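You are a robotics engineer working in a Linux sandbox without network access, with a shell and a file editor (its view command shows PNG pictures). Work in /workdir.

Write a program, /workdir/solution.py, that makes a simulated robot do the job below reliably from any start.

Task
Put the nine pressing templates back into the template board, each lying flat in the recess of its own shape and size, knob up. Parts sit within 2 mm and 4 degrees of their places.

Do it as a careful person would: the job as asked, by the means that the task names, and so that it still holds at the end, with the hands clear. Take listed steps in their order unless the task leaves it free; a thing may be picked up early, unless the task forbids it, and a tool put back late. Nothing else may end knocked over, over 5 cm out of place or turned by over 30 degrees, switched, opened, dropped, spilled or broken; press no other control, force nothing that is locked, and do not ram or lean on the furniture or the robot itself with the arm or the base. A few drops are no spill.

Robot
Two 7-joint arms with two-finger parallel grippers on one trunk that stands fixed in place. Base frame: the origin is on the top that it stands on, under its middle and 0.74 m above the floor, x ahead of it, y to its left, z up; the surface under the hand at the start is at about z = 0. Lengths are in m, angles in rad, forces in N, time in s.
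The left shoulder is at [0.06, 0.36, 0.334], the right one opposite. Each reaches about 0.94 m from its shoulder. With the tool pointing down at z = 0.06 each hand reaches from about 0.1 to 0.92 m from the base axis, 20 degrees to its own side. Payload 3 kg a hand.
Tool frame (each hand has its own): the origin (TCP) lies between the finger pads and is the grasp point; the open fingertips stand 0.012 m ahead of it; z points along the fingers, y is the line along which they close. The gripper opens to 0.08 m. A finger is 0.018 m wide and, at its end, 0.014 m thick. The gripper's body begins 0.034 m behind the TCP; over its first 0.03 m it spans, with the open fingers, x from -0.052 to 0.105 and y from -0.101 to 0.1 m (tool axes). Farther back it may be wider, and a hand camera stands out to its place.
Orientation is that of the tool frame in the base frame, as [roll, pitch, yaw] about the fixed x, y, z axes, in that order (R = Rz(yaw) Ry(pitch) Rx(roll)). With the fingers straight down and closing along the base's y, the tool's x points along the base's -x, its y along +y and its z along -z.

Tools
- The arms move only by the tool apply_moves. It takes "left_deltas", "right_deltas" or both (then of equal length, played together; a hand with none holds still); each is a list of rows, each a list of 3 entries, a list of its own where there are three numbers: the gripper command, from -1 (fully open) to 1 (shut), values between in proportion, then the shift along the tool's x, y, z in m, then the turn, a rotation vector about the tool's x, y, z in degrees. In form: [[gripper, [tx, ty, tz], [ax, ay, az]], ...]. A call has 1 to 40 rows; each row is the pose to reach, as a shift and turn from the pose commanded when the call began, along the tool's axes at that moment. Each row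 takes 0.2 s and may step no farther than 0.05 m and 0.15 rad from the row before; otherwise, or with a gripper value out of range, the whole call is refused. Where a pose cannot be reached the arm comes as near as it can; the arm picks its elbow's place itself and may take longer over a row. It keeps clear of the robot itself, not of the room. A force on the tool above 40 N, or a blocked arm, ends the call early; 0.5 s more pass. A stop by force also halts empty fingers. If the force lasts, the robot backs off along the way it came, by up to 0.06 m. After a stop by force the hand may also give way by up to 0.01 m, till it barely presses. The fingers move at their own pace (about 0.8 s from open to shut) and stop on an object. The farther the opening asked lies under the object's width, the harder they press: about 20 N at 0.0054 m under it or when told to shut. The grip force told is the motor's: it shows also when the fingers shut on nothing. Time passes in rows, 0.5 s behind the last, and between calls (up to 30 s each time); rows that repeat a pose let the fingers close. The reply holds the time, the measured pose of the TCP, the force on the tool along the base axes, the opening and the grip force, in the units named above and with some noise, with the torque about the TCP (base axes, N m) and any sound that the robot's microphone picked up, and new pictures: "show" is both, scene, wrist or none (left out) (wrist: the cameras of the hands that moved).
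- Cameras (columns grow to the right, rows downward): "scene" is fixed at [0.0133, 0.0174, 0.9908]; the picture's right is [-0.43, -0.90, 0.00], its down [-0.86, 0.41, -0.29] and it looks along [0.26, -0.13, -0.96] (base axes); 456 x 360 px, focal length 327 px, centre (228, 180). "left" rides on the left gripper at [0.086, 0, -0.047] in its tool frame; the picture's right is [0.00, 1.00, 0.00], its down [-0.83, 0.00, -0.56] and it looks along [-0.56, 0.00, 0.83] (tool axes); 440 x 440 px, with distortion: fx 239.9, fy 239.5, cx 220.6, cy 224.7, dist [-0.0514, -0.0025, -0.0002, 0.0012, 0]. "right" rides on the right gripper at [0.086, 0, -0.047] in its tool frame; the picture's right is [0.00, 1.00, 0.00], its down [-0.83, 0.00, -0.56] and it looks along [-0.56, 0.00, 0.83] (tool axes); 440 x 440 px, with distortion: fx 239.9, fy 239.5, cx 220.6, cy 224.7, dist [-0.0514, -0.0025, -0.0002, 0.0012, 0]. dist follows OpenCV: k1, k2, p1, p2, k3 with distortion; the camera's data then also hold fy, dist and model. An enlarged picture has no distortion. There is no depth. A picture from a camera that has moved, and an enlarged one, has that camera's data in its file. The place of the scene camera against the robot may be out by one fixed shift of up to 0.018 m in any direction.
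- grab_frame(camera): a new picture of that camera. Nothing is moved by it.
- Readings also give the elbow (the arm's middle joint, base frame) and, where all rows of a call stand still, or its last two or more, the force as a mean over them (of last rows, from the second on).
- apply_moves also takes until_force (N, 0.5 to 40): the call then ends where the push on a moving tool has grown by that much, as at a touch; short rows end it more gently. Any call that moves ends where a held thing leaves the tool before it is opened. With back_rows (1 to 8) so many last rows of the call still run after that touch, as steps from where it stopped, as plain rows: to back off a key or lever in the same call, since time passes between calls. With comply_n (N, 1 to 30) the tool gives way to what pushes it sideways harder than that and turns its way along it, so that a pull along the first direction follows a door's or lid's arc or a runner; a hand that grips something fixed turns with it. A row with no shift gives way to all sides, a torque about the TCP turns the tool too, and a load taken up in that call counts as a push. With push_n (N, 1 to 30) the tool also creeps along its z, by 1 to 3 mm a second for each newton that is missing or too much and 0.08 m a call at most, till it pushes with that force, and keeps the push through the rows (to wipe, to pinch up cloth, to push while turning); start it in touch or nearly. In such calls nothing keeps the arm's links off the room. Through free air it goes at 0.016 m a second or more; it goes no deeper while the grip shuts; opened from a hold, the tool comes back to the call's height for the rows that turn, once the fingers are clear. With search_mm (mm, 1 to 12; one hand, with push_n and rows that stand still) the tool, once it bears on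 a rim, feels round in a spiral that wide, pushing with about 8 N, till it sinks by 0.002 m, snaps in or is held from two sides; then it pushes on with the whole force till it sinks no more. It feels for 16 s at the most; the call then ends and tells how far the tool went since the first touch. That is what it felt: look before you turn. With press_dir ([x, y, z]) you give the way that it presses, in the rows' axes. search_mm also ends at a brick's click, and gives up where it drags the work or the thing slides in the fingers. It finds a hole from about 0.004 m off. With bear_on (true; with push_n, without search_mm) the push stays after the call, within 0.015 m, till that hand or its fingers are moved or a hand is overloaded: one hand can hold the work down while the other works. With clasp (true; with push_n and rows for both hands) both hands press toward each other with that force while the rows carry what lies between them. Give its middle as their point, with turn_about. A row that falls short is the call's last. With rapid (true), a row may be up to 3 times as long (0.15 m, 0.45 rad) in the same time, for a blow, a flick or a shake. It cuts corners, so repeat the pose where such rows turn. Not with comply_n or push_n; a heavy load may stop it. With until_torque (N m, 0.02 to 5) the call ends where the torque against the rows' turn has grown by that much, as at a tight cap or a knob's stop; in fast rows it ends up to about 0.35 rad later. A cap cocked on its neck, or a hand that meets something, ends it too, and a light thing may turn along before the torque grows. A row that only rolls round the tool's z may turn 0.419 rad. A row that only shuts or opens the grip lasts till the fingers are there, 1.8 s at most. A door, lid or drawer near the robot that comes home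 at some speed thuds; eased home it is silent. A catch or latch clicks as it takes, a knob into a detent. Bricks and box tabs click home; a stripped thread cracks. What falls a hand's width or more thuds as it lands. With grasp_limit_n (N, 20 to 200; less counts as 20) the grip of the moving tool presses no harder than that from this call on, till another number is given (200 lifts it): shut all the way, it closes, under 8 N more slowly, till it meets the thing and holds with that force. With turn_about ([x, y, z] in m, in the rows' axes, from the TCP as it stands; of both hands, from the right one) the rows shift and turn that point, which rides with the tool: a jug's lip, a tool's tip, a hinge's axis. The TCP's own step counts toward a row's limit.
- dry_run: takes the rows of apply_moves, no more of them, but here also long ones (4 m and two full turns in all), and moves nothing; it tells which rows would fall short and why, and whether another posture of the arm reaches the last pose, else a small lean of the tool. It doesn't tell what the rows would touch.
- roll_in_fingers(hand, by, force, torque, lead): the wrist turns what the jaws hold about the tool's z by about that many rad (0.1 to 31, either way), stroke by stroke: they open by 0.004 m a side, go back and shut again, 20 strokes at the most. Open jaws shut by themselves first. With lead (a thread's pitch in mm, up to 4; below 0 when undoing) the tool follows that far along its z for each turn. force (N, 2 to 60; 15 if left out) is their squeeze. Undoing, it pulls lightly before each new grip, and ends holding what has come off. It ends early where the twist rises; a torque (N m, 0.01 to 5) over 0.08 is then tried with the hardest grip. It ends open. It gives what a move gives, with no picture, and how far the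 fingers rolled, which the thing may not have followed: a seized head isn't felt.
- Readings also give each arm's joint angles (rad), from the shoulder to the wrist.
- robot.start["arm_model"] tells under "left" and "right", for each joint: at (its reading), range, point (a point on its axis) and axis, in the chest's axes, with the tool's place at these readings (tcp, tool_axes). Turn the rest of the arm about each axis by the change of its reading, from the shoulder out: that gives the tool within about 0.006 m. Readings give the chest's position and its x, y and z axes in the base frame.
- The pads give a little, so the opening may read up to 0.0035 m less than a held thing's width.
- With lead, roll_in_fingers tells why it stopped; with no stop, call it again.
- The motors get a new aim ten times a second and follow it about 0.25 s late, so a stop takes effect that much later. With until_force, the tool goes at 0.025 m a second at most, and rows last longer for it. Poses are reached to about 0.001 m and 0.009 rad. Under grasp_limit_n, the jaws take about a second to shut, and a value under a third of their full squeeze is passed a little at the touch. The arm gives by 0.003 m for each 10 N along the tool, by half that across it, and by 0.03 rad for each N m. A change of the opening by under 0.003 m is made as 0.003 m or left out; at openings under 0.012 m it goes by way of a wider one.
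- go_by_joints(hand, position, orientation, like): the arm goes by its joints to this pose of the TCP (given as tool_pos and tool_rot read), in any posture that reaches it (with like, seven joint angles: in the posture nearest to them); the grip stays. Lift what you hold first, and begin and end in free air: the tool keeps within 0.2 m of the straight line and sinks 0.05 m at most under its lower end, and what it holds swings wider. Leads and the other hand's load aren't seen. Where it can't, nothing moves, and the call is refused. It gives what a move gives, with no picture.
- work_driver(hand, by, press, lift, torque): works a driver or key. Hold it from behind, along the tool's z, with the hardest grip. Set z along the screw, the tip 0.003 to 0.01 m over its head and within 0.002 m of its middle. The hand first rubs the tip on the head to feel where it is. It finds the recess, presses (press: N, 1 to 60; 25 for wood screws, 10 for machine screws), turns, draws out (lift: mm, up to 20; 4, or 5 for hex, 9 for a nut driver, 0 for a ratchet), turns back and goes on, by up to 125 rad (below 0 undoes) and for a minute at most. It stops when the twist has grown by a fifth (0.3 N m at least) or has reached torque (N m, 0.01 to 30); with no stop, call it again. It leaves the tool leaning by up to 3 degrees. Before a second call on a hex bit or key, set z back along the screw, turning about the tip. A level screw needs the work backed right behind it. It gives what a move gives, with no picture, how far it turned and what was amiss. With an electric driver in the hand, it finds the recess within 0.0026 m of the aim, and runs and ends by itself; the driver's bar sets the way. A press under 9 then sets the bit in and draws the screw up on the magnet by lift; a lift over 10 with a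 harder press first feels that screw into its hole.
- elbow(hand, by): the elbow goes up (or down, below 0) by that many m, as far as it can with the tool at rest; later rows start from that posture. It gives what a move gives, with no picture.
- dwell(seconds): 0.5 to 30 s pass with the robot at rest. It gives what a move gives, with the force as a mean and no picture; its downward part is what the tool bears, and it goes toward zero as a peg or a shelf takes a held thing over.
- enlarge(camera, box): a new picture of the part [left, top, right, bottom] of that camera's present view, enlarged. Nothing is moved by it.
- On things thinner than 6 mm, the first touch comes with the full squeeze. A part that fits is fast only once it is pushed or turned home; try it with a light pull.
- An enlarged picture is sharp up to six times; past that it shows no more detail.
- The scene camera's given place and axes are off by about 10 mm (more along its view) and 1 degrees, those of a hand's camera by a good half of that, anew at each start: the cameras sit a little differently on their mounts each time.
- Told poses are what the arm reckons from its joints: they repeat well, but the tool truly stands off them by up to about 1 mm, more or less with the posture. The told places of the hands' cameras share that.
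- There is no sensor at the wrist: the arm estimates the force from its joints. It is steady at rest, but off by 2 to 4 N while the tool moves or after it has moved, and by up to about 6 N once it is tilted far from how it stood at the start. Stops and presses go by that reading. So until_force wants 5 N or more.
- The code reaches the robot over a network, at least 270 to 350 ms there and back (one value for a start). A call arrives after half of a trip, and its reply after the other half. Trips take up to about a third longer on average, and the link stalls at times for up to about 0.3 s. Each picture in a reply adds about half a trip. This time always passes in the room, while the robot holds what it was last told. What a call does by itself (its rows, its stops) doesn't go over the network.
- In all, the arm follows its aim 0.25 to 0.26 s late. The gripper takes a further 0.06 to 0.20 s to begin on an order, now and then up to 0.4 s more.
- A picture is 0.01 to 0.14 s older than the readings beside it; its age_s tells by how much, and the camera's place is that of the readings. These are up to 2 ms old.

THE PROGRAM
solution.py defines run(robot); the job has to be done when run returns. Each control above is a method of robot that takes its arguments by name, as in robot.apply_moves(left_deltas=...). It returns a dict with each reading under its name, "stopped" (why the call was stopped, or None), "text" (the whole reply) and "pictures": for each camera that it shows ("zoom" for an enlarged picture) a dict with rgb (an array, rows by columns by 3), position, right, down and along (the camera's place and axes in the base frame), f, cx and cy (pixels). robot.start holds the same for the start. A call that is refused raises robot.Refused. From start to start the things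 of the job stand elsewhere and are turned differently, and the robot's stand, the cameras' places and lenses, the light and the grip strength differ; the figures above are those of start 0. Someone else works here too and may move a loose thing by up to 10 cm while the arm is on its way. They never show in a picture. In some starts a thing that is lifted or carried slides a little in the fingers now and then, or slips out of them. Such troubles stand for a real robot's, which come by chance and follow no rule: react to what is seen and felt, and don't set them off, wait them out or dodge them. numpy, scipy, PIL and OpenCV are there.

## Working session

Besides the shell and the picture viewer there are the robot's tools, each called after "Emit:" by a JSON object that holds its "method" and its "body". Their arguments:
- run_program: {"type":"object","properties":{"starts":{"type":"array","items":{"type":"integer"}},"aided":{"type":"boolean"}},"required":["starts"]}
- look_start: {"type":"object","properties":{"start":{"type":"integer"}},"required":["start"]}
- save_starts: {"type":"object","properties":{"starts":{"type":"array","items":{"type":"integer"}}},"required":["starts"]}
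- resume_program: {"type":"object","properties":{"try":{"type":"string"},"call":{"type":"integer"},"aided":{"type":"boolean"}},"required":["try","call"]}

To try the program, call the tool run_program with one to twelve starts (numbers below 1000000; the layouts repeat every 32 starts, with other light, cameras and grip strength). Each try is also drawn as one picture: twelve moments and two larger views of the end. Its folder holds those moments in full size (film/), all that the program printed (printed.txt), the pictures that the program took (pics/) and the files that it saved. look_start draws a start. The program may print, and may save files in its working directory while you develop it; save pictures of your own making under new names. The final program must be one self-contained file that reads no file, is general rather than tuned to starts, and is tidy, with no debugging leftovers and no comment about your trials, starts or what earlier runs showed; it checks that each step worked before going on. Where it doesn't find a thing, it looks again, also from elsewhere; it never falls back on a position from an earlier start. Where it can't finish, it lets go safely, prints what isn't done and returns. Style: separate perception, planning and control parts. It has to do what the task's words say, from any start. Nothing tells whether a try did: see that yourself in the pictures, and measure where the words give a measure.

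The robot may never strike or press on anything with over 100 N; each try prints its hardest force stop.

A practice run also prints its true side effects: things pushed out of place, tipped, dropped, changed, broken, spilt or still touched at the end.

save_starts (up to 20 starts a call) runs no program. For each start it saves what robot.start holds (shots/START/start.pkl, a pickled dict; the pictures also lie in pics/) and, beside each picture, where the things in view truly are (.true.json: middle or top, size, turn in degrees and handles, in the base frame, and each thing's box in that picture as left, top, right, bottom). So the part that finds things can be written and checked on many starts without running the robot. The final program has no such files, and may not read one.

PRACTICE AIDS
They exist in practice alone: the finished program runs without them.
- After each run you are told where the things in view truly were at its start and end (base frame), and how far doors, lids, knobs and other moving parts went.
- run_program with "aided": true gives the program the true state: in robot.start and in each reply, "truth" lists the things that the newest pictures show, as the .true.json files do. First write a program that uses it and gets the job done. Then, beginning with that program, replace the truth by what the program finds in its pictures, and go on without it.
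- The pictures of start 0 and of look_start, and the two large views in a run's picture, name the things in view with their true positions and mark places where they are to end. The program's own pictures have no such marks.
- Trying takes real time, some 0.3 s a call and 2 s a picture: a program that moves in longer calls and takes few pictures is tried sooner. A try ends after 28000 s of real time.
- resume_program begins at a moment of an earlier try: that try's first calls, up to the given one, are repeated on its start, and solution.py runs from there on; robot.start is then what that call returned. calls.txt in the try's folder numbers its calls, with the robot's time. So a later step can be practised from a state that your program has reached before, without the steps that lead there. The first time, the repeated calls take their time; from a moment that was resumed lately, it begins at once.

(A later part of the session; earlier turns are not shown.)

```bash
cd /workdir && cat parts/40_planning.py
```

```text
# ---------------------------------------------------------------------------
# Planning: the arms' kinematics and bulk
# ---------------------------------------------------------------------------

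SHOULDERS = {"right": np.array([0.06, -0.36, 0.334]), "left": np.array([0.06, 0.36, 0.334])}
JOINT_SIGNS = {"right": np.ones(7), "left": np.array([-1.0, 1, -1, 1, -1, 1, -1])}
JOINT_LOW = np.array([-2.862, -1.727, -2.862, 0.5, -2.862, -0.575, -3.647])
JOINT_HIGH = np.array([2.862, 1.727, 2.862, 3.036, 2.862, 3.124, 2.076])
JOINT_MARGIN = 0.04
UPPER_ARM = np.array([0.0825, 0.0, 0.316])
FOREARM = np.array([-0.0825, 0.0, 0.384])
WRIST_TO_TCP = np.array([-0.088, 0.0, 0.207])

# Spheres (x, y, z, radius) about the shoulder, the elbow, the wrist and the TCP.
UPPER_ARM_SPHERES = np.array([(0, 0, 0.11, 0.062), (0, 0, 0.19, 0.062), (0.04, 0, 0.27, 0.062)])
ELBOW_SPHERES = np.array([(0, 0.05, 0, 0.06), (0, -0.05, 0, 0.06), (-0.07, 0, 0.08, 0.062),
                          (-0.0825, 0, 0.16, 0.06)])
WRIST_SPHERES = np.array([(0, side * y, z, r) for side in (-1, 1) for y, z, r in
                          ((0.045, -0.15, 0.05), (0.06, -0.08, 0.045), (0.05, 0, 0.055))])
HAND_SPHERES = np.array(
    [(0, 0, -0.25, 0.045), (0, 0, -0.19, 0.047), (0, 0, -0.13, 0.047), (0, 0, -0.066, 0.032),
     (0.055, 0, -0.082, 0.018), (0.086, 0, -0.058, 0.022)]
    + [(x, side * y, z, r) for side in (-1, 1) for x, y, z, r in
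       ((0.045, 0.045, -0.13, 0.028), (0, 0.035, -0.066, 0.032), (0, 0.07, -0.066, 0.032),
        (0, 0.085, -0.052, 0.019), (-0.04, 0.01, -0.051, 0.013), (-0.04, 0.01, -0.068, 0.013),
        (0, 0.034, -0.02, 0.016), (0, 0.026, 0.002, 0.010))])
NO_SPHERES = np.zeros((0, 4))
WRIST_START = len(UPPER_ARM_SPHERES) + len(ELBOW_SPHERES)
HAND_START = WRIST_START + len(WRIST_SPHERES)

# Upright cylinders (x, y, radius, top): the foot of the camera's post and the feet of the arms.
COLUMNS = np.array([(0, 0, 0.048, 0.1)]
                   + [(x, y, r, top) for y in (-0.36, 0.36) for x, r, top in
                      ((0.06, 0.062, 0.38), (0.057, 0.078, 0.13), (0.0, 0.1, 0.07))])
# The post's bracket (middle, half size), and the pole that leans back from it.
BRACKET = np.array([(-0.02, 0.0, 0.102), (0.091, 0.023, 0.005)])
POLE_LEAN, POLE_RADIUS = 0.29, 0.018


def arm_frames(hand, joints):
    """The rotations after each joint, and the places of shoulder, elbow, wrist and TCP."""
    angles = np.asarray(joints) * JOINT_SIGNS[hand]
    turns = [rot_z(angles[..., 0])]
    for k in range(1, 7):
        turns.append(turns[-1] @ (rot_y if k % 2 else rot_z)(angles[..., k]))
    elbow = SHOULDERS[hand] + turns[2] @ UPPER_ARM
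    wrist = elbow + turns[3] @ FOREARM
    tcp = wrist + turns[5] @ WRIST_TO_TCP
    return turns, (np.broadcast_to(SHOULDERS[hand], tcp.shape), elbow, wrist, tcp)


def tool_pose(hand, joints):
    turns, places = arm_frames(hand, joints)
    return make_pose(turns[6], places[3])


def arm_spheres(hand, joints, load=NO_SPHERES):
    """Centres and radii of the spheres of an arm and of what its hand carries."""
    turns, places = arm_frames(hand, joints)
    links = (UPPER_ARM_SPHERES, ELBOW_SPHERES, WRIST_SPHERES, np.r_[HAND_SPHERES, load])
    centres = [place[..., None, :] + spheres[:, :3] @ np.swapaxes(turns[k], -1, -2)
               for k, place, spheres in zip((2, 3, 4, 6), places, links)]
    return np.concatenate(centres, -2), np.concatenate(links)[:, 3]


def shoulder_spheres(hand, joints):
    """Centres of the two ends of the shoulder's housing, whose radius is that of the upper arm."""
    turns, places = arm_frames(hand, joints)
    return places[0][..., None, :] + np.array([[-0.065], [0.065]]) * turns[0][..., None, :, 1]


def within_limits(joints):
    return ((joints > JOINT_LOW + JOINT_MARGIN) & (joints < JOINT_HIGH - JOINT_MARGIN)).all(-1)


def postures(hand, pose):
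    """Joint angles that put the tool at a pose, for a sweep of the last joint."""
    q7 = np.arange(JOINT_LOW[6], JOINT_HIGH[6], 0.025) * JOINT_SIGNS[hand][6]
    flange = pose[:3, :3] @ rot_z(-q7)
    reach = pose[:3, 3] - flange @ WRIST_TO_TCP - SHOULDERS[hand]
    upper, fore = np.linalg.norm(UPPER_ARM), np.linalg.norm(FOREARM)
    with np.errstate(invalid="ignore", divide="ignore"):
        q4 = (np.arccos(((reach ** 2).sum(1) - upper ** 2 - fore ** 2) / (2 * upper * fore))
              + np.arctan2(UPPER_ARM[0], UPPER_ARM[2]) - np.arctan2(FOREARM[0], FOREARM[2]))
        in_forearm = rot_y(-q4) @ UPPER_ARM + FOREARM
        in_flange = np.einsum("nji,nj->ni", flange, reach)
        twist = np.arcsin(-in_flange[:, 1] / in_forearm[:, 0])
    found = []
    for q5 in (twist, np.pi - twist):
        q6 = (np.arctan2(in_forearm[:, 0] * np.cos(q5), in_forearm[:, 2])
              - np.arctan2(in_flange[:, 0], in_flange[:, 2]))
        arm = flange @ rot_y(-q6) @ rot_z(-q5) @ rot_y(-q4)
        for sign in (1, -1):
            found.append(np.c_[np.arctan2(sign * arm[:, 1, 2], sign * arm[:, 0, 2]),
                               sign * np.arccos(np.clip(arm[:, 2, 2], -1, 1)),
                               np.arctan2(sign * arm[:, 2, 1], -sign * arm[:, 2, 0]),
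                               q4, q5, q6, q7])
    middle = (JOINT_LOW + JOINT_HIGH) / 2
    joints = wrapped(np.concatenate(found) * JOINT_SIGNS[hand] - middle) + middle
    return joints[within_limits(joints)]


def cramping(joints):
    """From 0 to 1, how far the forearm is twisted while the elbow is folded up."""
    return ramp(np.abs(joints[..., 4]), 0.5, 0.9) * ramp(joints[..., 3], 2.72, 2.86)


def awkwardness(joints):
    """A cost for postures that are twisted, cramped or close to a joint's limit."""
    margins = np.minimum(joints - JOINT_LOW, JOINT_HIGH - joints)
    return (((1 - ramp(margins, 0.0, 0.3)) ** 2).sum(-1) * 1.2 + 4.0 * cramping(joints)
            + joints ** 2 @ (0.1, 0.02, 0.25, 0.0, 0.25, 0.0, 0.0))


def stand_gaps(points):
    """Distances from points to the nearest fixed part of the robot."""
    x, y, z = np.moveaxis(points, -1, 0)
    across = np.hypot(x[..., None] - COLUMNS[:, 0], y[..., None] - COLUMNS[:, 1]) - COLUMNS[:, 2]
    above = z[..., None] - COLUMNS[:, 3]
    columns = np.where(above > 0, np.hypot(np.maximum(across, 0), above), across).min(-1)
    bracket = np.linalg.norm(np.maximum(np.abs(points - BRACKET[0]) - BRACKET[1], 0), axis=-1)
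    pole = np.hypot(x + POLE_LEAN * np.maximum(z - BRACKET[0, 2], 0), y) - POLE_RADIUS
    return np.minimum.reduce([columns, bracket, pole])


def load_spheres(template, grip):
    """Spheres in the tool frame that hold a template with the pose `grip` in that frame."""
    rim = np.r_[template.outline, (template.outline + np.roll(template.outline, 1, 0)) / 2]
    return at_height(moved(grip, at_height(rim * 0.9, 0.004)), 0.008)


# ---------------------------------------------------------------------------
# Planning: clearances and routes
# ---------------------------------------------------------------------------

# Gaps to: things measured by stereo; the table, the board and the knobs; the robot itself.
LEAST_GAPS = np.array([0.005, 0.002, 0.003])
TRAVEL_GAPS = np.array([0.03, 0.045, 0.03])
EASY_GAPS = np.array([0.05, 0.008, 0.05])


def other_hand(hand):
    return HANDS[1 - HANDS.index(hand)]


class Room:
    """What an arm has to keep clear of."""

    def __init__(self):
        self.joints = {}          # hand -> its arm's joint angles
        self.resting = {}         # hand -> its arm's joint angles while the other arm moves
        self.board = None
        self.knobs = np.zeros((0, 3))
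        self.balked = []          # (hand, joint angles) that the robot couldn't work from
        self.heights, self.field = None, None
        self.set_heights(np.where(near_shoulders(ROOM_GRID), 0.0, UNSEEN_HEIGHT))

    def set_heights(self, heights):
        levels = np.arange(0.0, 0.55, ROOM_GRID.cell)
        solid = heights[..., None] > levels
        self.heights = heights
        self.field = (ndimage.distance_transform_edt(~solid) - 0.5) * ROOM_GRID.cell

    def clear_round(self, point):
        """Strike off the low things that were measured where a template turns out to lie."""
        near = np.linalg.norm(ROOM_GRID.points() - point[:2], axis=-1) < 0.035
        mistaken = near & (self.heights > 0) & (self.heights < point[2] + 0.05)
        if mistaken.any():
            self.set_heights(self.heights * ~mistaken)

    def distance_to_things(self, points):
        index = np.concatenate([ROOM_GRID.index(points), points[..., 2:] / ROOM_GRID.cell], -1)
        return ndimage.map_coordinates(self.field, np.moveaxis(index, -1, 0), order=1,
                                       mode="nearest")

    def distance_to_work(self, points):
        distances = points[..., 2]
        if self.board is not None:
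            beyond = moved(inverse(self.board), points)
            beyond[..., :2] = np.abs(beyond[..., :2]) - BOARD_OUTLINE.max(0)
            distances = np.minimum(distances, np.linalg.norm(np.maximum(beyond, 0), axis=-1))
        if len(self.knobs):
            to_knobs = cdist(points.reshape(-1, 3), self.knobs).min(1) - 1.3 * KNOB_RADIUS
            distances = np.minimum(distances, to_knobs.reshape(distances.shape))
        return distances

    def distance_to_other_arm(self, hand, points):
        other = other_hand(hand)
        centres, radii = arm_spheres(other, self.resting[other])
        centres = np.r_[centres, shoulder_spheres(other, self.resting[other])]
        radii = np.r_[radii, radii[0], radii[0]]
        return (cdist(points.reshape(-1, 3), centres) - radii).min(1).reshape(points.shape[:-1])

    def hand_gaps(self, pose):
        """The three gaps of a hand alone."""
        centres = moved(pose, HAND_SPHERES[:, :3])
        distances = (self.distance_to_things(centres), self.distance_to_work(centres),
                     stand_gaps(centres))
        return (distances - HAND_SPHERES[:, 3]).min(1)

    def gaps(self, hand, joints, load=NO_SPHERES):
        """The three gaps for each of many postures."""
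        centres, radii = arm_spheres(hand, joints, load)
        robot = self.distance_to_other_arm(hand, centres) - 0.015
        own = np.concatenate([shoulder_spheres(hand, joints), centres[:, :2]], 1)
        outer = centres[:, WRIST_START:]
        to_own = np.linalg.norm(outer[:, :, None] - own[:, None], axis=-1).min(2) - radii[0]
        to_own[:, :HAND_START - WRIST_START] += 0.04   # the joints' limits keep the forearm off
        robot[:, WRIST_START:] = np.minimum.reduce([robot[:, WRIST_START:], to_own,
                                                    stand_gaps(outer)])
        robot[:, 2:WRIST_START] = np.minimum(robot[:, 2:WRIST_START],
                                             stand_gaps(centres[:, 2:WRIST_START]))
        distances = (self.distance_to_things(centres), self.distance_to_work(centres), robot)
        return (distances - radii).min(2).T

    def costs(self, hand, joints, load=NO_SPHERES):
        """How bad it is to stand in each of many postures; infinite where there is no room."""
        gaps = self.gaps(hand, joints, load)
        costs = awkwardness(joints) + (1 - ramp(gaps, 0.0, EASY_GAPS)) ** 2 @ (4.0, 1.0, 3.0)
        for balked_hand, balked in self.balked:
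            if balked_hand == hand:
                costs += 4.0 * np.exp(-((joints - balked) ** 2).sum(1) / 0.25)
        return np.where((gaps > LEAST_GAPS).all(1), costs, np.inf)


@dataclass
class Stance:
    """A posture from which a hand does something, and what it costs."""
    cost: float
    joints: np.ndarray = None


def cheapest(joints, costs):
    if not len(costs) or np.isinf(costs.min()):
        return Stance(np.inf)
    return Stance(costs.min(), joints[costs.argmin()])


def likely_postures(room, hand, pose):
    """A thinned set of the less awkward postures for a pose."""
    if (room.hand_gaps(pose) < LEAST_GAPS).any():
        return np.zeros((0, 7))
    joints = postures(hand, pose)
    joints = joints[np.argsort(awkwardness(joints))]
    ranks = np.unique((np.linspace(0, 1, 40) ** 2 * (len(joints) - 1)).astype(int))
    return joints[ranks] if len(joints) else joints


def stance_at(room, hand, pose):
    """The best posture for a pose, with some regard to the way there."""
    joints = likely_postures(room, hand, pose)
    if not len(joints):
        return Stance(np.inf)
    way = np.abs(joints - room.joints[hand]).max(1)
    return cheapest(joints, room.costs(hand, joints) + 0.2 * way)


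def drawn_back(pose, height):
    """A tool's pose after it has backed off along its fingers until it is so much higher."""
    return pose @ make_pose(None, (0.0, 0.0, height / min(pose[2, 2], -0.5)))


def stance_above(room, hand, pose):
    """The best posture HOVER above a pose from which the tool can go straight to it."""
    low = likely_postures(room, hand, pose)
    high = postures(hand, drawn_back(pose, HOVER)) if len(low) else low
    if not len(high):
        return Stance(np.inf)
    apart = cdist(low, high, "chebyshev")
    high = high[(apart + 0.3 * awkwardness(high)).argmin(1)]
    change = np.abs(high - low).max(1)
    costs = room.costs(hand, np.r_[low, high]).reshape(2, -1)
    return cheapest(high, np.where(change < 0.9, (0.6, 0.4) @ costs + change ** 2, np.inf))


def plan_route(room, hand, goal, load=NO_SPHERES):
    """Postures that lead to a goal with a clear, straight way in joint space between each two."""
    ends = np.array([room.joints[hand], goal])
    end_places = arm_frames(hand, ends)[1][3]
    end_gaps = room.gaps(hand, ends, load)
    end_gaps -= 0.15 * np.abs(end_gaps) + 0.001

    def clear(joints):
        turns, places = arm_frames(hand, joints)
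        away = cdist(places[3], end_places)[:, :, None]
        away = away + 0.05 * cdist(joints, ends, "chebyshev")[:, :, None]
        needed = np.minimum((end_gaps + 0.12 * np.maximum(away - 0.05, 0)).min(1), TRAVEL_GAPS)
        return ((room.gaps(hand, joints, load) > needed).all(1) & (turns[6][:, 2, 2] < -0.3)
                & (cramping(joints) <= max(cramping(ends).max(), 0.3)))

    def line(start, end):
        return np.linspace(start, end, 3 + int(np.abs(end - start).max() / 0.03))

    nodes = ends
    random = np.random.default_rng(len(room.balked))
    for spread in (0.0, 0.1, 0.3, 0.6, 1.0):
        if spread:
            extra = route_samples(hand, ends, spread, random)
            nodes = np.r_[nodes, extra[clear(extra)]]
        path = lazy_shortest_path(cdist(nodes, nodes) + 0.5,
                                  lambda a, b: clear(line(nodes[a], nodes[b])).all())
        if path:
            return [stop for a, b in zip(path, path[1:]) for stop in stops(nodes[a], nodes[b])]
    return None


def route_samples(hand, ends, spread, random):
    """Postures near the straight way between two: raised, untwisted, and scattered."""
    samples = []
    for joints in ends:
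        reach = tool_pose(hand, joints)[:2, 3] - SHOULDERS[hand][:2]
        facing = JOINT_SIGNS[hand][0] * math.atan2(reach[1], reach[0])
        for twist in (0.0, joints[4]):
            bend = 0.75 * math.cos(twist) ** 3 if math.cos(twist) > 0 else 0.45 * math.cos(twist)
            samples.append(np.array([facing, 0.2 - spread, 0.0, 2.3, twist, bend, joints[6]]))
    for joints in np.linspace(*ends, 7):
        for height in np.array([0.4, 1.0]) * spread ** 0.5 * 0.35:
            higher = postures(hand, raised(tool_pose(hand, joints), height))
            samples += list(higher[np.argsort(np.linalg.norm(higher - joints, axis=1))[:1]])
    seeds = np.r_[ends, np.reshape(samples, (-1, 7))]
    scattered = seeds[random.integers(len(seeds), size=40)] + random.normal(0, spread, (40, 7))
    samples = np.r_[seeds[2:], scattered]
    return samples[within_limits(samples)]


def lazy_shortest_path(lengths, is_open, checks=250):
    """The shortest path from node 0 to node 1, testing only the edges that it would use."""
    tested = set()
    while len(tested) < checks:
        distances, before = dijkstra(lengths, indices=0, return_predecessors=True)
        if np.isinf(distances[1]):
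            break
        path = [1]
        while path[0] != 0:
            path.insert(0, before[path[0]])
        for a, b in zip(path, path[1:]):
            if (a, b) not in tested:
                tested.add((a, b))
                if not is_open(a, b):
                    lengths[a, b] = lengths[b, a] = np.inf
                    break
        else:
            return path
    return None


def stops(start, end):
    """A straight way in joint space, cut into pieces over which the tool swings little."""
    pieces = math.ceil((np.abs(end - start) / (1.1, 0.9, 1.1, 1.1, 1.6, 1.4, 2.8)).max() + 1e-9)
    return list(np.linspace(start, end, pieces + 1)[1:])


# ---------------------------------------------------------------------------
# Planning: viewpoints, grasps and transfers
# ---------------------------------------------------------------------------

HOVER = 0.065
GRASP_HEIGHT = 0.0215
FINGERS_DOWN = np.diag([-1.0, 1.0, -1.0])
GRASP_YAWS = np.arange(36) * 2 * np.pi / 36
# Ways to take a knob: (lean about the closing line, offset along the tool's x, cost).
GRASP_STYLES = ((0.0, 0.0, 0.0), (0.25, 0.0, 0.8), (-0.2, 0.0, 1.2))
# Ways that do for getting a template out of a corner, but not for putting it into its recess.
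CORNER_STYLES = ((0.5, -0.002, 2.5), (-0.36, 0.004, 2.5), (-0.5, 0.005, 4.0))
HAND_COSTS = {"right": 0.0, "left": 1.0}
REGRASP_COST = 2.0


def camera_pose(position, target, roll):
    """A camera at a position that looks at a target, rolled about its line of sight."""
    along = np.subtract(target, position) / np.linalg.norm(np.subtract(target, position))
    down = rot_z(roll)[:, 0]
    right = np.cross(down, along) / np.linalg.norm(np.cross(down, along))
    return make_pose(np.c_[right, np.cross(along, right), along], position)


def viewing_stance(room, hand, target, offset, rolls=GRASP_YAWS[::2]):
    """The best posture in which a hand's camera looks at a target from about a given offset."""
    outward = np.r_[target[:2] - SHOULDERS[hand][:2], 0.0]
    outward /= np.linalg.norm(outward)
    best = Stance(np.inf)
    for shift, rise in ((0, 0), (-0.07, 0), (0.07, 0), (0, 0.08), (-0.15, 0.04), (0.14, 0.08),
                        (-0.26, 0.08), (-0.4, 0.12)):
        detour = 12 * math.hypot(shift, rise)
        if detour < best.cost:
            position = target + offset + shift * outward + (0.0, 0.0, rise)
            for roll in rolls:
                pose = camera_pose(position, target, roll) @ inverse(HAND_CAMERA)
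                stance = stance_at(room, hand, pose)
                if stance.cost + detour < best.cost:
                    best = Stance(stance.cost + detour, stance.joints)
    return best


def parking_stance(room, hand):
    """A posture high up and turned outward, out of the other arm's way."""
    turn = rot_z(math.copysign(0.55, SHOULDERS[hand][1]))
    return stance_at(room, hand, make_pose(turn @ FINGERS_DOWN,
                                           SHOULDERS[hand] + turn @ (0.38, 0.0, 0.11)))


def grasp_pose(yaw, style):
    """The tool's pose in a template's frame."""
    lean, offset, _ = style
    return (make_pose(rot_z(yaw) @ FINGERS_DOWN @ rot_y(lean), (0.0, 0.0, GRASP_HEIGHT))
            @ make_pose(None, (offset, 0.0, 0.0)))


def grasp_costs(room, hand, pose, style):
    """For each grasp yaw, the cost of taking or leaving a template at a pose."""
    costs = [stance_above(room, hand, pose @ grasp_pose(yaw, style)).cost for yaw in GRASP_YAWS]
    return np.array(costs) + (style[2] + HAND_COSTS[hand]) / 2


@dataclass
class Transfer:
    """How to take a template, and where to leave it: at `spot` on the table, else in its seat."""
    cost: float
    hand: str = None
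    grasp: np.ndarray = None
    spot: np.ndarray = None


def plan_transfer(room, pose, seat, spots):
    """The best way to bring a template to its seat, or to a spot from which that is easier."""
    best, picks = Transfer(np.inf), []
    for style, hand in itertools.product(GRASP_STYLES + CORNER_STYLES, HANDS):
        if style[2] + HAND_COSTS[hand] >= best.cost:
            continue
        pick = grasp_costs(room, hand, pose, style)
        if np.isfinite(pick).any():
            picks.append((hand, style, pick))
            total = pick + (grasp_costs(room, hand, seat, style) if style in GRASP_STYLES else np.inf)
            if total.min() < best.cost:
                best = Transfer(total.min(), hand, grasp_pose(GRASP_YAWS[total.argmin()], style))
    picks.sort(key=lambda option: option[2].min())
    if picks and picks[0][2].min() + REGRASP_COST + 1.0 < best.cost:
        best = min(best, plan_regrasp(room, picks[:2], seat, spots), key=lambda way: way.cost)
    return best


def plan_regrasp(room, picks, seat, spots):
    """The best first step of a transfer in two, by way of one of the spots."""
    def by_turn(first, second):
        """Entry [turn, yaw]: one grasp yaw at two places, the second turned by whole steps."""
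        return np.array([first + np.roll(second, -turn) for turn in range(len(first))])

    upright = GRASP_STYLES[0]
    places = {hand: grasp_costs(room, hand, seat, upright) for hand in HANDS}
    finisher = min(HANDS, key=lambda hand: places[hand].min())
    best = Transfer(np.inf)
    for spot in spots:
        again = grasp_costs(room, finisher, spot, upright)
        rest = by_turn(places[finisher], again).min(1)
        for hand, style, pick in picks:
            if rest.min() + pick.min() + REGRASP_COST < best.cost:
                same = hand == finisher and style == upright
                leave = again if same else grasp_costs(room, hand, spot, style)
                total = by_turn(pick, leave) + rest[:, None] + REGRASP_COST
                turn, yaw = np.unravel_index(total.argmin(), total.shape)
                if total.min() < best.cost:
                    best = Transfer(total.min(), hand, grasp_pose(GRASP_YAWS[yaw], style),
                                    spot @ make_pose(rot_z(GRASP_YAWS[turn])))
    return best
```

```bash
cd /workdir && sed -n 180,196p parts/20_perception.py; cat dev/ed.py dev/rp.py; cat dev/v1.py dev/v2.py; ls runs; cat dev/layouts.py | head -40
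```

```text
        colour = view.median_colour(moved(pose, self.inner), self.covered(view, pose))
        if colour is None:
            return None
        if self.template.is_black:
            return colour if np.linalg.norm(colour[:2]) < 0.15 else None
        return colour if hue_likeness(colour, self.template.tint, 0.14) > 0.3 else None

    def likeness(self, view, pose):
        colour = self.colour(view, pose)
        if self.template.is_black:
            lightness = 4.2 if colour is None else colour[2]
            return lambda colours: black_likeness(colours, lightness)
        if colour is None:
            return lambda colours: hue_likeness(colours, self.template.tint, 0.12)
        return lambda colours: hue_likeness(colours, colour[:2], 0.06)


def edit(p, *pairs):
    p='/workdir/'+p;s=open(p).read()
    for a,b in pairs:
        if isinstance(a,tuple):
            i=s.index(a[0]); j=s.index(a[1],i) if a[1] else len(s); s=s[:i]+b+s[j:]
        else:
            assert s.count(a)==1,(p,a,s.count(a)); s=s.replace(a,b)
    open(p,'w').write(s)
from lib import *
TN={t.name:t for t in TEMPLATES}
class Run:
    def __init__(s,n):
        s.dir=glob.glob(f'/workdir/runs/{int(n):03d}_*')[0];d=pickle.load(open(s.dir+'/log.pkl','rb'));s.log,s.events,s.pics,s.start=d['log'],d['events'],d['pics'],d['start']
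    def view(s,i):
        p,png,a=s.pics[i];v=View(dict(p,rgb=cv2.imdecode(png,1)),*a);v.id=i;return v
    def thaw(s,x):
        if isinstance(x,tuple) and x and isinstance(x[0],str):
            if x[0]=='view':
                v=s.view(x[1]);v.pose,v.grey=x[2],x[3];v.hidden=np.unpackbits(x[4])[:v.hidden.size].reshape(v.hidden.shape);return v
            if x[0]=='template': return TN[x[1]]
            if x[0]=='fit': return Fit(*x[1:])
            if x[0]=='grid': return Grid(*x[1:])
        if isinstance(x,(list,tuple)): return [s.thaw(v) for v in x]
        return x
    def ev(s,name): return [(s.thaw(a),s.thaw(r),T) for n,a,r,T in s.events if n==name]
def sdesc(T):
    s=to_step(T); return f'{(s[:3]*1000).round(1)} {np.degrees(s[3:]).round(1)}'
def label(im,t,y=16):
    cv2.putText(im,t,(3,y),0,0.55,(0,0,0),3);cv2.putText(im,t,(3,y),0,0.55,(0,255,255),1);return im
def crop(im,v,pt,half,scale=2,size=400):
    c=v.project(pt)*scale;r=half*v.pixels_per_metre(pt)*scale;k=size/2/r
    return cv2.warpAffine(im,np.array([[k,0,size/2-k*c[0]],[0,k,size/2-k*c[1]]]),(size,size),flags=cv2.INTER_AREA)
def hmap(H,T=None,k=5):
    im=cv2.applyColorMap(np.clip(H/0.28*255,0,255).astype(np.uint8),cv2.COLORMAP_TURBO);im[H==0]=200
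    im=cv2.resize(im,None,fx=k,fy=k,interpolation=cv2.INTER_NEAREST)
    for n,t in (T or {}).items():
        c=np.array([[1,1],[1,-1],[-1,-1],[-1,1]])*np.array(t['size'][:2])/2@rot_z(np.radians(t['yaw']))[:2,:2].T+t['centre'][:2]
        cv2.polylines(im,[((ROOM_GRID.index(c)[:,::-1]+.5)*k).astype(int)],True,(0,0,0))
    return np.ascontiguousarray(im[::-1,::-1])[k*15:-k*15,k*15:-k*5]
from rp import *
r=Run(sys.argv[1])
ims=[]
for i in map(int,sys.argv[2:]):
    p,png,a=r.pics[i]; im=cv2.imdecode(png,1)[...,::-1].copy()
    ims.append(label(cv2.resize(im,(520,520),interpolation=cv2.INTER_CUBIC),f'{i} f{p["f"]:.0f} {im.shape[0]}'))
cv2.imwrite('../view/a.png',mont(ims,3))
from rp import *
r=Run(sys.argv[1])
ims=[cv2.imdecode(r.pics[i][1],1)[...,::-1].copy() for i in (7,4,1,10,13,16)[::1]]
T=r.ev('survey')[0][2]
H=r.ev('heights')[-1][1]
h=hmap(H,T,5)
a=mont(ims,3,0.8)
h=cv2.resize(h,None,fx=a.shape[1]/h.shape[1],fy=a.shape[1]/h.shape[1],interpolation=cv2.INTER_NEAREST)
cv2.imwrite('../view/a.png',np.r_[a,h])
for n,t in T.items():
    if 'template' not in n: print(n,t['centre'],t['size'],t['yaw'],t['foot_top_z'])
002_start1
004_start0
005_start0
006_start0
007_start0
008_start0
009_start0
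010_start0
011_start0
012_start0
013_start24
014_start24
import json,numpy as np,cv2,sys
sys.path.insert(0,'dev')
from mont import mont
COL={'cuff':(40,40,40),'placket':(30,120,240),'flap':(170,60,120),'red':(40,40,210),'round':(150,150,20),'green':(50,160,50),'small':(30,200,220),'medium':(200,90,30),'large':(180,130,240)}
def things(i):
    seen={}
    for c in ['scene','left','right']:
        for t in json.load(open(f'shots/{i}/pics/000_{c}.true.json'))['things']: seen.setdefault(t['name'],t)
    return seen
if __name__=='__main__':
  ims=[]
  S=330
  for i in range(32):
    im=np.full((300,440,3),255,np.uint8)
    P=lambda x,y:(int((0.48-y)*S),int((0.78-x)*S))
    for y in(0.36,-0.36): cv2.circle(im,P(0.06,y),int(0.08*S),(150,150,150),-1)
    cv2.circle(im,P(0,0),4,(0,0,0),-1)
    for n,t in things(i).items():
        a=np.radians(t['yaw']);R=np.array([[np.cos(a),-np.sin(a)],[np.sin(a),np.cos(a)]])
        c=np.array([[1,1],[1,-1],[-1,-1],[-1,1]])*np.array(t['size'][:2])/2@R.T+t['centre'][:2]
        pts=np.array([P(*q) for q in c])
        if n.endswith('template'): cv2.fillPoly(im,[pts],COL[n.split()[0]])
        else: cv2.polylines(im,[pts],True,(0,0,255) if t['foot_top_z'][1]>0.04 else (0,0,0))
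    cv2.putText(im,str(i),(5,25),0,0.8,(0,0,0),2); cv2.rectangle(im,(0,0),(439,299),(0,0,0))
    ims.append(im)
  cv2.imwrite('view/a.png',mont(ims[:16],4));cv2.imwrite('view/b.png',mont(ims[16:],4))
```

```bash
cd /workdir && cut -c1-190 runs/012_start0/notes.txt | head -120
```

```text
[78s c60 p18] calibrate_mount [ 1.7  0.4 -4.6] [-0.3  0.5 -0.1] board [ 399.3 -115.6   18.9] y-90.0 t0.0 [(0.84, 704), (0.86, 716), (0.95, 732), (0.96, 711), (0.67, 538), (0.82, 547)] (0.4s)
[100s c69 p21] calibrate_mount [ 2.4  0.4 -5.3] [-0.3  0.5 -0.1] board [ 399.6 -115.2   19.3] y-89.9 t0.0 [(0.89, 741), (0.73, 603), (0.78, 641), (0.84, 704), (0.96, 771), (0.74, 606)] (0.6s
[100s c69 p21] search small pocket [ 165.5 -143.7    0.5] y-160.4 t0.4 (0.7s)
[100s c69 p21] search medium pocket [556.   98.5   0.7] y-54.5 t0.3 (0.5s)
[100s c69 p21] search large pocket [ 380.  -402.2    1.5] y160.0 t0.1 (0.5s)
[100s c69 p21] search red collar [ 256.6 -390.     1.1] y42.8 t0.3 (0.5s)
[100s c69 p21] search round pocket [102.   39.    0.8] y98.5 t0.5 (0.3s)
[100s c69 p21] search green collar [195.3 103.    0.7] y107.7 t0.4 (0.4s)
[100s c69 p21] search cuff [325.3 -27.6  18.1] y-89.9 t0.5 (3.6s)
[100s c69 p21] search placket [ 244.2 -125.9   -1.1] y81.7 t0.3 (2.3s)
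[100s c69 p21] search flap [205.6  -7.3   0.3] y-29.8 t0.3 (0.4s)
[100s c69 p21] plan round pocket inf None lean 0.00 spot None (0.0s)
[100s c69 p21] plan cuff 0.3 right lean 0.00 spot None (0.5s)
[130s c73 p22] sight_board [ 401.  -114.8   18.7] y-89.9 t0.2 sup 0.93 n127 (0.0s)
[130s c73 p22] is_seated cuff False sup 0.93 n107 [ 0.7 -1.6 -1. ] [-0.8  0.2  0.2] TRUE [ 354. -315.   12.] y-165.0 t0 (0.0s)
[130s c73 p22] refit_template cuff None (0.0s)
[132s c75 p23] search cuff None (4.6s)
[132s c75 p23] ## cuff: it isn't seen where it was
[141s c78 p24] search cuff [ 353.5 -315.9    1.4] y-164.7 t0.1 (3.6s)
[141s c78 p24] plan cuff inf None lean 0.00 spot None (0.0s)
[141s c78 p24] ## cuff: no way to take it was found
[141s c78 p24] plan cuff inf None lean 0.00 spot None (0.0s)
[141s c78 p24] ## cuff: no way to take it was found
[141s c78 p24] plan cuff inf None lean 0.00 spot None (0.0s)
[141s c78 p24] ## cuff: no way to take it was found
[141s c78 p24] plan cuff inf None lean 0.00 spot None (0.1s)
[141s c78 p24] ## cuff: no way to take it was found
[141s c78 p24] plan cuff inf None lean 0.00 spot None (0.0s)
[141s c78 p24] ## cuff: no way to take it was found
[141s c78 p24] plan cuff inf None lean 0.00 spot None (0.0s)
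[141s c78 p24] ## cuff: no way to take it was found
[141s c78 p24] plan green collar 0.8 right lean 0.00 spot None (0.7s)
[149s c81 p25] refit_template green collar sup 0.93 n101 [195.6 104.7   0.3] y108.1 t0.0 TRUE [197. 103.  12.] y108.0 t0 (0.0s)
[163s c91 p26] fit_grip green collar sup 1.00 n83 change [ 1.2 -0.4 -0.1] [-0.2  0.1 -0.1] w0.0145 (0.0s)
[172s c95 p27] fit_grip green collar sup 0.90 n74 change [-0.4 -4.2 -0.3] [ 4.6 -0.2 -0.2] w0.0145 (0.1s)
[172s c95 p27] sight_board [ 399.  -114.7   19.4] y-90.0 t0.1 sup 0.84 n195 (0.0s)
[178s c99 p27] stopped apply_moves stopped in row 6 (right hand): the force on the tool changed by as much as was asked; the commanded pose now lies on the row's line, as far along as the to
[178s c99 p27] lower height 4.2 off [-0.4 -0.3  4.2] [-0.1  0.4 -0.1] F[-0.4, 0.4, 1.8] q[ 0.28  0.26  0.13  2.72 -0.    0.23 -3.09] (6.7s)
[178s c99 p27] ## green collar: it stayed 4.2 mm above its seat
[183s c103 p28] fit_grip green collar sup 0.95 n77 change [-0.5 -0.1 -0.7] [ 3.6 -1.9  0.7] w0.0145 (0.1s)
[183s c103 p28] sight_board [ 399.  -114.6   19.1] y-90.1 t0.1 sup 0.87 n204 (0.0s)
[190s c108 p28] stopped apply_moves stopped in row 6 (right hand): the force on the tool changed by as much as was asked; the commanded pose now lies on the row's line, as far along as the t
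[190s c108 p28] lower height 4.0 off [-0.1  0.   4. ] [-0.  -0.4 -0.1] F[0.2, 1.2, 1.4] q[ 0.21  0.27  0.19  2.68  0.09  0.31 -3.17] (8.1s)
[207s c109 p28] ## green collar: it stayed 2.4 mm above its seat
[212s c113 p29] fit_grip green collar sup 0.84 n69 change [ 0.9 -0.1  1.5] [ 3.  -2.1  4.5] w0.0145 (0.1s)
[212s c113 p29] sight_board [ 398.8 -114.6   19.4] y-90.0 t0.1 sup 0.87 n221 (0.0s)
[220s c119 p29] stopped apply_moves stopped in row 5 (right hand): the force on the tool changed by as much as was asked; the commanded pose now lies on the row's line, as far along as the t
[220s c119 p29] lower height 6.2 off [0.6 0.5 6.2] [ 0.2 -0.5 -0.2] F[-1.2, 0.9, 2.0] q[ 0.12  0.28  0.26  2.66  0.18  0.36 -3.2 ] (10.3s)
[243s c124 p30] sight_board [ 399.  -114.6   19.7] y-89.9 t0.1 sup 0.96 n191 (0.0s)
[243s c124 p30] is_seated green collar True sup 1.00 n109 [0.8 0.3 0.4] [ 0.3  0.  -0. ] TRUE [ 400. -203.   26.] y-90.0 t0 (0.0s)
[243s c124 p30] ## green collar: in its recess
[243s c124 p30] plan flap 2.1 right lean 0.00 spot None (2.1s)
[249s c127 p31] refit_template flap sup 0.94 n95 [205.1  -7.1   1.9] y-29.6 t0.0 TRUE [206.  -8.  12.] y-30.0 t0 (0.0s)
[262s c137 p32] fit_grip flap sup 1.00 n75 change [-0.6  0.3  0. ] [-0.1 -0.1 -0.1] w0.0149 (0.0s)
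[269s c139 p32] stopped go_by_joints stopped (right hand): the held thing left the tool; the commanded pose is now the measured one
[269s c139 p32] posture off [-1.16  0.6   2.07  2.49 -1.14  1.4  -1.91] [ 0.44 -0.15 -0.37  0.14  0.19 -0.38 -0.14]
[269s c139 p32] ## flap: the move was stopped: stopped (right hand): the held thing left the tool; the commanded pose is now the measured one
[269s c139 p32] ## flap: it has left the fingers
[275s c144 p33] search flap [301.3 -65.6  18.9] y-47.8 t0.0 (0.9s)
[275s c144 p33] plan flap 1.3 right lean 0.00 spot None (1.7s)
[283s c147 p34] refit_template flap sup 0.75 n76 [301.8 -64.7  20.5] y-47.9 t0.0 TRUE [301. -65.  31.] y-48.0 t0 (0.0s)
[292s c154 p35] fit_grip flap sup 0.77 n54 change [-0.   0.9  0.1] [0.1 0.  0.1] w0.0149 (0.1s)
[300s c158 p35] REFUSED go_by_joints it found no way there; nothing moved
[300s c158 p35] ## flap: go_by_joints was refused: it found no way there; nothing moved
[306s c161 p35] REFUSED go_by_joints it found no way there; nothing moved
[306s c161 p35] ## flap: go_by_joints was refused: it found no way there; nothing moved
[311s c164 p35] REFUSED go_by_joints it found no way there; nothing moved
[311s c164 p35] ## flap: go_by_joints was refused: it found no way there; nothing moved
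[318s c168 p36] fit_grip flap sup 1.00 n71 change [-0.  -0.3  0. ] [ 0.1 -0.   0.1] w0.0149 (0.0s)
[318s c168 p36] sight_board [ 399.9 -114.8   19.6] y-89.9 t0.2 sup 0.81 n315 (0.0s)
[323s c171 p36] stopped apply_moves stopped in row 8 (right hand): the force on the tool changed by as much as was asked; the commanded pose now lies on the row's line, as far along as the t
[323s c171 p36] lower height -0.0 off [-0.2 -0.1 -0. ] [-0.1 -0.3  0.1] F[0.3, 0.8, 2.7] q[ 0.02  0.23  0.28  2.88 -0.93  0.08  0.88] (6.7s)
[328s c175 p37] sight_board [ 401.  -115.    18.7] y-89.8 t0.1 sup 0.87 n89 (0.0s)
[328s c175 p37] is_seated flap True sup 1.00 n101 [-0.1 -1.4  1.2] [-0.6  0.3 -0.1] TRUE [ 325. -203.   26.] y-90.0 t0 (0.0s)
[328s c175 p37] ## flap: in its recess
[328s c175 p37] plan placket 2.5 left lean 0.00 spot None (2.4s)
[348s c185 p40] calibrate_mount [-5.   0.6  7.4] [ 0.2  0.3 -0.1] board [ 399.8 -114.9   19.1] y-90.0 t0.0 [(0.89, 604), (0.73, 475), (0.77, 514)] (0.2s)
[355s c189 p41] refit_template placket sup 0.99 n99 [ 245.4 -123.9   -0.6] y81.9 t0.0 TRUE [ 245. -125.   12.] y82.0 t0 (0.0s)
[367s c197 p42] fit_grip placket sup 1.00 n63 change [-0.5  1.   0.8] [-1.5  1.6 -0.7] w0.0145 (0.0s)
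[374s c201 p43] fit_grip placket sup 1.00 n62 change [-0.  -1.1  0.1] [-0.  -0.  -0.1] w0.0145 (0.0s)
[374s c201 p43] sight_board [ 400.1 -115.1   19.7] y-90.1 t0.1 sup 0.88 n178 (0.0s)
[383s c207 p43] lower height -0.1 off [-0.2 -0.3 -0.1] [ 0.2 -0.   0.1] F[-0.9, -0.5, 3.0] q[ 0.84  0.54  0.19  2.23 -0.3   0.35 -0.98] (10.8s)
[388s c211 p44] sight_board [ 400.1 -115.2   19.4] y-90.0 t0.0 sup 1.00 n73 (0.0s)
[388s c211 p44] is_seated placket False sup 0.87 n89 [-4.5  2.4  9.2] [-5.3  2.6 -1. ] TRUE [ 326. -115.   26.] y-89.0 t0 (0.0s)
[388s c211 p44] refit_template placket sup 0.81 n81 [ 328.  -112.7   21.9] y-88.6 t0.0 TRUE [ 326. -115.   26.] y-89.0 t0 (0.0s)
[388s c211 p44] plan placket 0.5 right lean 0.00 spot None (0.5s)
[402s c217 p45] refit_template placket sup 0.87 n88 [ 327.3 -112.5   22.8] y-89.0 t0.0 TRUE [ 326. -115.   26.] y-89.0 t0 (0.0s)
[414s c225 p46] fit_grip placket sup 0.99 n69 change [ 0.2  0.5 -3.3] [ 3.5 -1.8  0.9] w0.0142 (0.1s)
[417s c228 p47] fit_grip placket sup 0.99 n68 change [ 0.2 -0.2  0. ] [-0.   0.   0.1] w0.0142 (0.0s)
[417s c228 p47] sight_board [ 399.1 -114.8   19.9] y-89.9 t0.2 sup 0.81 n155 (0.0s)
[425s c234 p47] stopped apply_moves stopped in row 4 (right hand): the force on the tool changed by as much as was asked; the commanded pose now lies on the row's line, as far along as the t
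[425s c234 p47] lower height 8.3 off [-0.4  0.2  8.3] [ 0.1  0.1 -0. ] F[-0.3, -0.3, 0.3] q[ 0.59  0.21  0.16  2.8   0.17  0.16 -3.42] (10.1s)
[425s c234 p47] ## placket: it stayed 8.3 mm above its seat
[429s c238 p48] fit_grip placket sup 0.94 n62 change [ 0.3 -0.7  0.4] [-0.3  0.1 -1.4] w0.0142 (0.0s)
[429s c238 p48] sight_board [ 398.9 -115.    20. ] y-89.9 t0.2 sup 0.86 n166 (0.0s)
[437s c244 p48] stopped apply_moves stopped in row 4 (right hand): the force on the tool changed by as much as was asked; the commanded pose now lies on the row's line, as far along as the t
[437s c244 p48] lower height 8.5 off [ 0.5 -0.   8.5] [-0.  -0.2 -0.1] F[1.1, 1.0, 0.2] q[ 0.57  0.21  0.17  2.8   0.11  0.16 -3.4 ] (10.7s)
[453s c245 p48] stopped apply_moves stopped in row 3 (right hand): it sank and bears again, or is held from two sides; the commanded pose is now the measured one
[453s c245 p48] ## placket: it stayed 1.6 mm above its seat
[456s c247 p48] posture off [ 0.14 -0.01  0.61  2.83  0.19  0.35 -3.45] [ 0.35  0.   -0.35 -0.   -0.02 -0.    0.01]
[458s c249 p49] fit_grip placket sup 1.00 n65 change [ 1.7 -0.4 -0.1] [ 0.1 -0.   2.1] w0.0149 (0.0s)
[458s c249 p49] sight_board [ 398.5 -116.6   19.9] y-89.5 t0.2 sup 0.80 n160 (0.0s)
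[467s c255 p49] stopped apply_moves stopped in row 7 (right hand): the force on the tool changed by as much as was asked; the commanded pose now lies on the row's line, as far along as the t
[467s c255 p49] lower height 1.8 off [0.1 0.4 1.8] [-0.  0. -0.] F[1.1, 0.5, 1.4] q[ 0.51  0.24  0.21  2.79  0.07  0.14 -3.34] (11.8s)
[472s c256 p49] stopped apply_moves stopped in row 3 (right hand): it sank and bears again, or is held from two sides; the commanded pose is now the measured one
[477s c260 p50] sight_board [ 398.7 -117.3   19.5] y-89.3 t0.1 sup 0.93 n69 (0.0s)
[477s c260 p50] is_seated placket False sup 0.98 n99 [-3.6  3.   8.4] [-7.8  1.4 -0.5] TRUE [ 326. -118.   26.] y-89.0 t0 (0.0s)
[477s c260 p50] refit_template placket sup 1.00 n100 [ 326.6 -115.9   21.7] y-89.1 t0.0 TRUE [ 326. -118.   26.] y-89.0 t0 (0.0s)
[477s c260 p50] plan placket 0.5 right lean 0.00 spot None (0.5s)
[480s c261 p50] posture off [ 0.67 -0.03  0.07  2.85  0.01  0.33 -2.77] [-0.23 -0.    0.23 -0.    0.02  0.   -0.02]
[481s c263 p51] sight_board [ 398.8 -117.1   19.3] y-89.4 t0.1 sup 1.00 n81 (0.0s)
[481s c263 p51] is_seated placket False sup 0.97 n101 [-1.6  2.7  6.5] [-9.5 -0.4  0.2] TRUE [ 326. -118.   26.] y-89.0 t0 (0.0s)
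[481s c263 p51] refit_template placket sup 1.00 n102 [ 327.6 -116.4   22.2] y-89.2 t0.0 TRUE [ 326. -118.   26.] y-89.0 t0 (0.0s)
[491s c270 p52] fit_grip placket sup 1.00 n77 change [ 0.6 -3.8 -7. ] [-1.9 -1.2  0.6] w0.0142 (0.1s)
[493s c271 p52] posture off [ 0.61 -0.04  0.13  2.87 -0.    0.28 -2.75] [-0.2   0.    0.21 -0.    0.03  0.   -0.02]
[494s c273 p53] fit_grip placket sup 0.91 n71 change [-0.2 -0.1 -0.1] [-0.   0.  -0.1] w0.0142 (0.1s)
[494s c273 p53] sight_board [ 398.6 -117.2   19.4] y-89.4 t0.1 sup 0.89 n169 (0.0s)
[503s c279 p53] stopped apply_moves stopped in row 8 (right hand): the force on the tool changed by as much as was asked; the commanded pose now lies on the row's line, as far along as the t
[503s c279 p53] lower height 0.4 off [-0.3  0.   0.4] [ 0.5 -0.1  0. ] F[0.4, 0.2, 2.3] q[ 0.57  0.23  0.07  2.81 -0.44  0.06 -2.42] (11.3s)
[508s c283 p54] sight_board [ 398.8 -117.2   19.4] y-89.4 t0.1 sup 1.00 n75 (0.0s)
```

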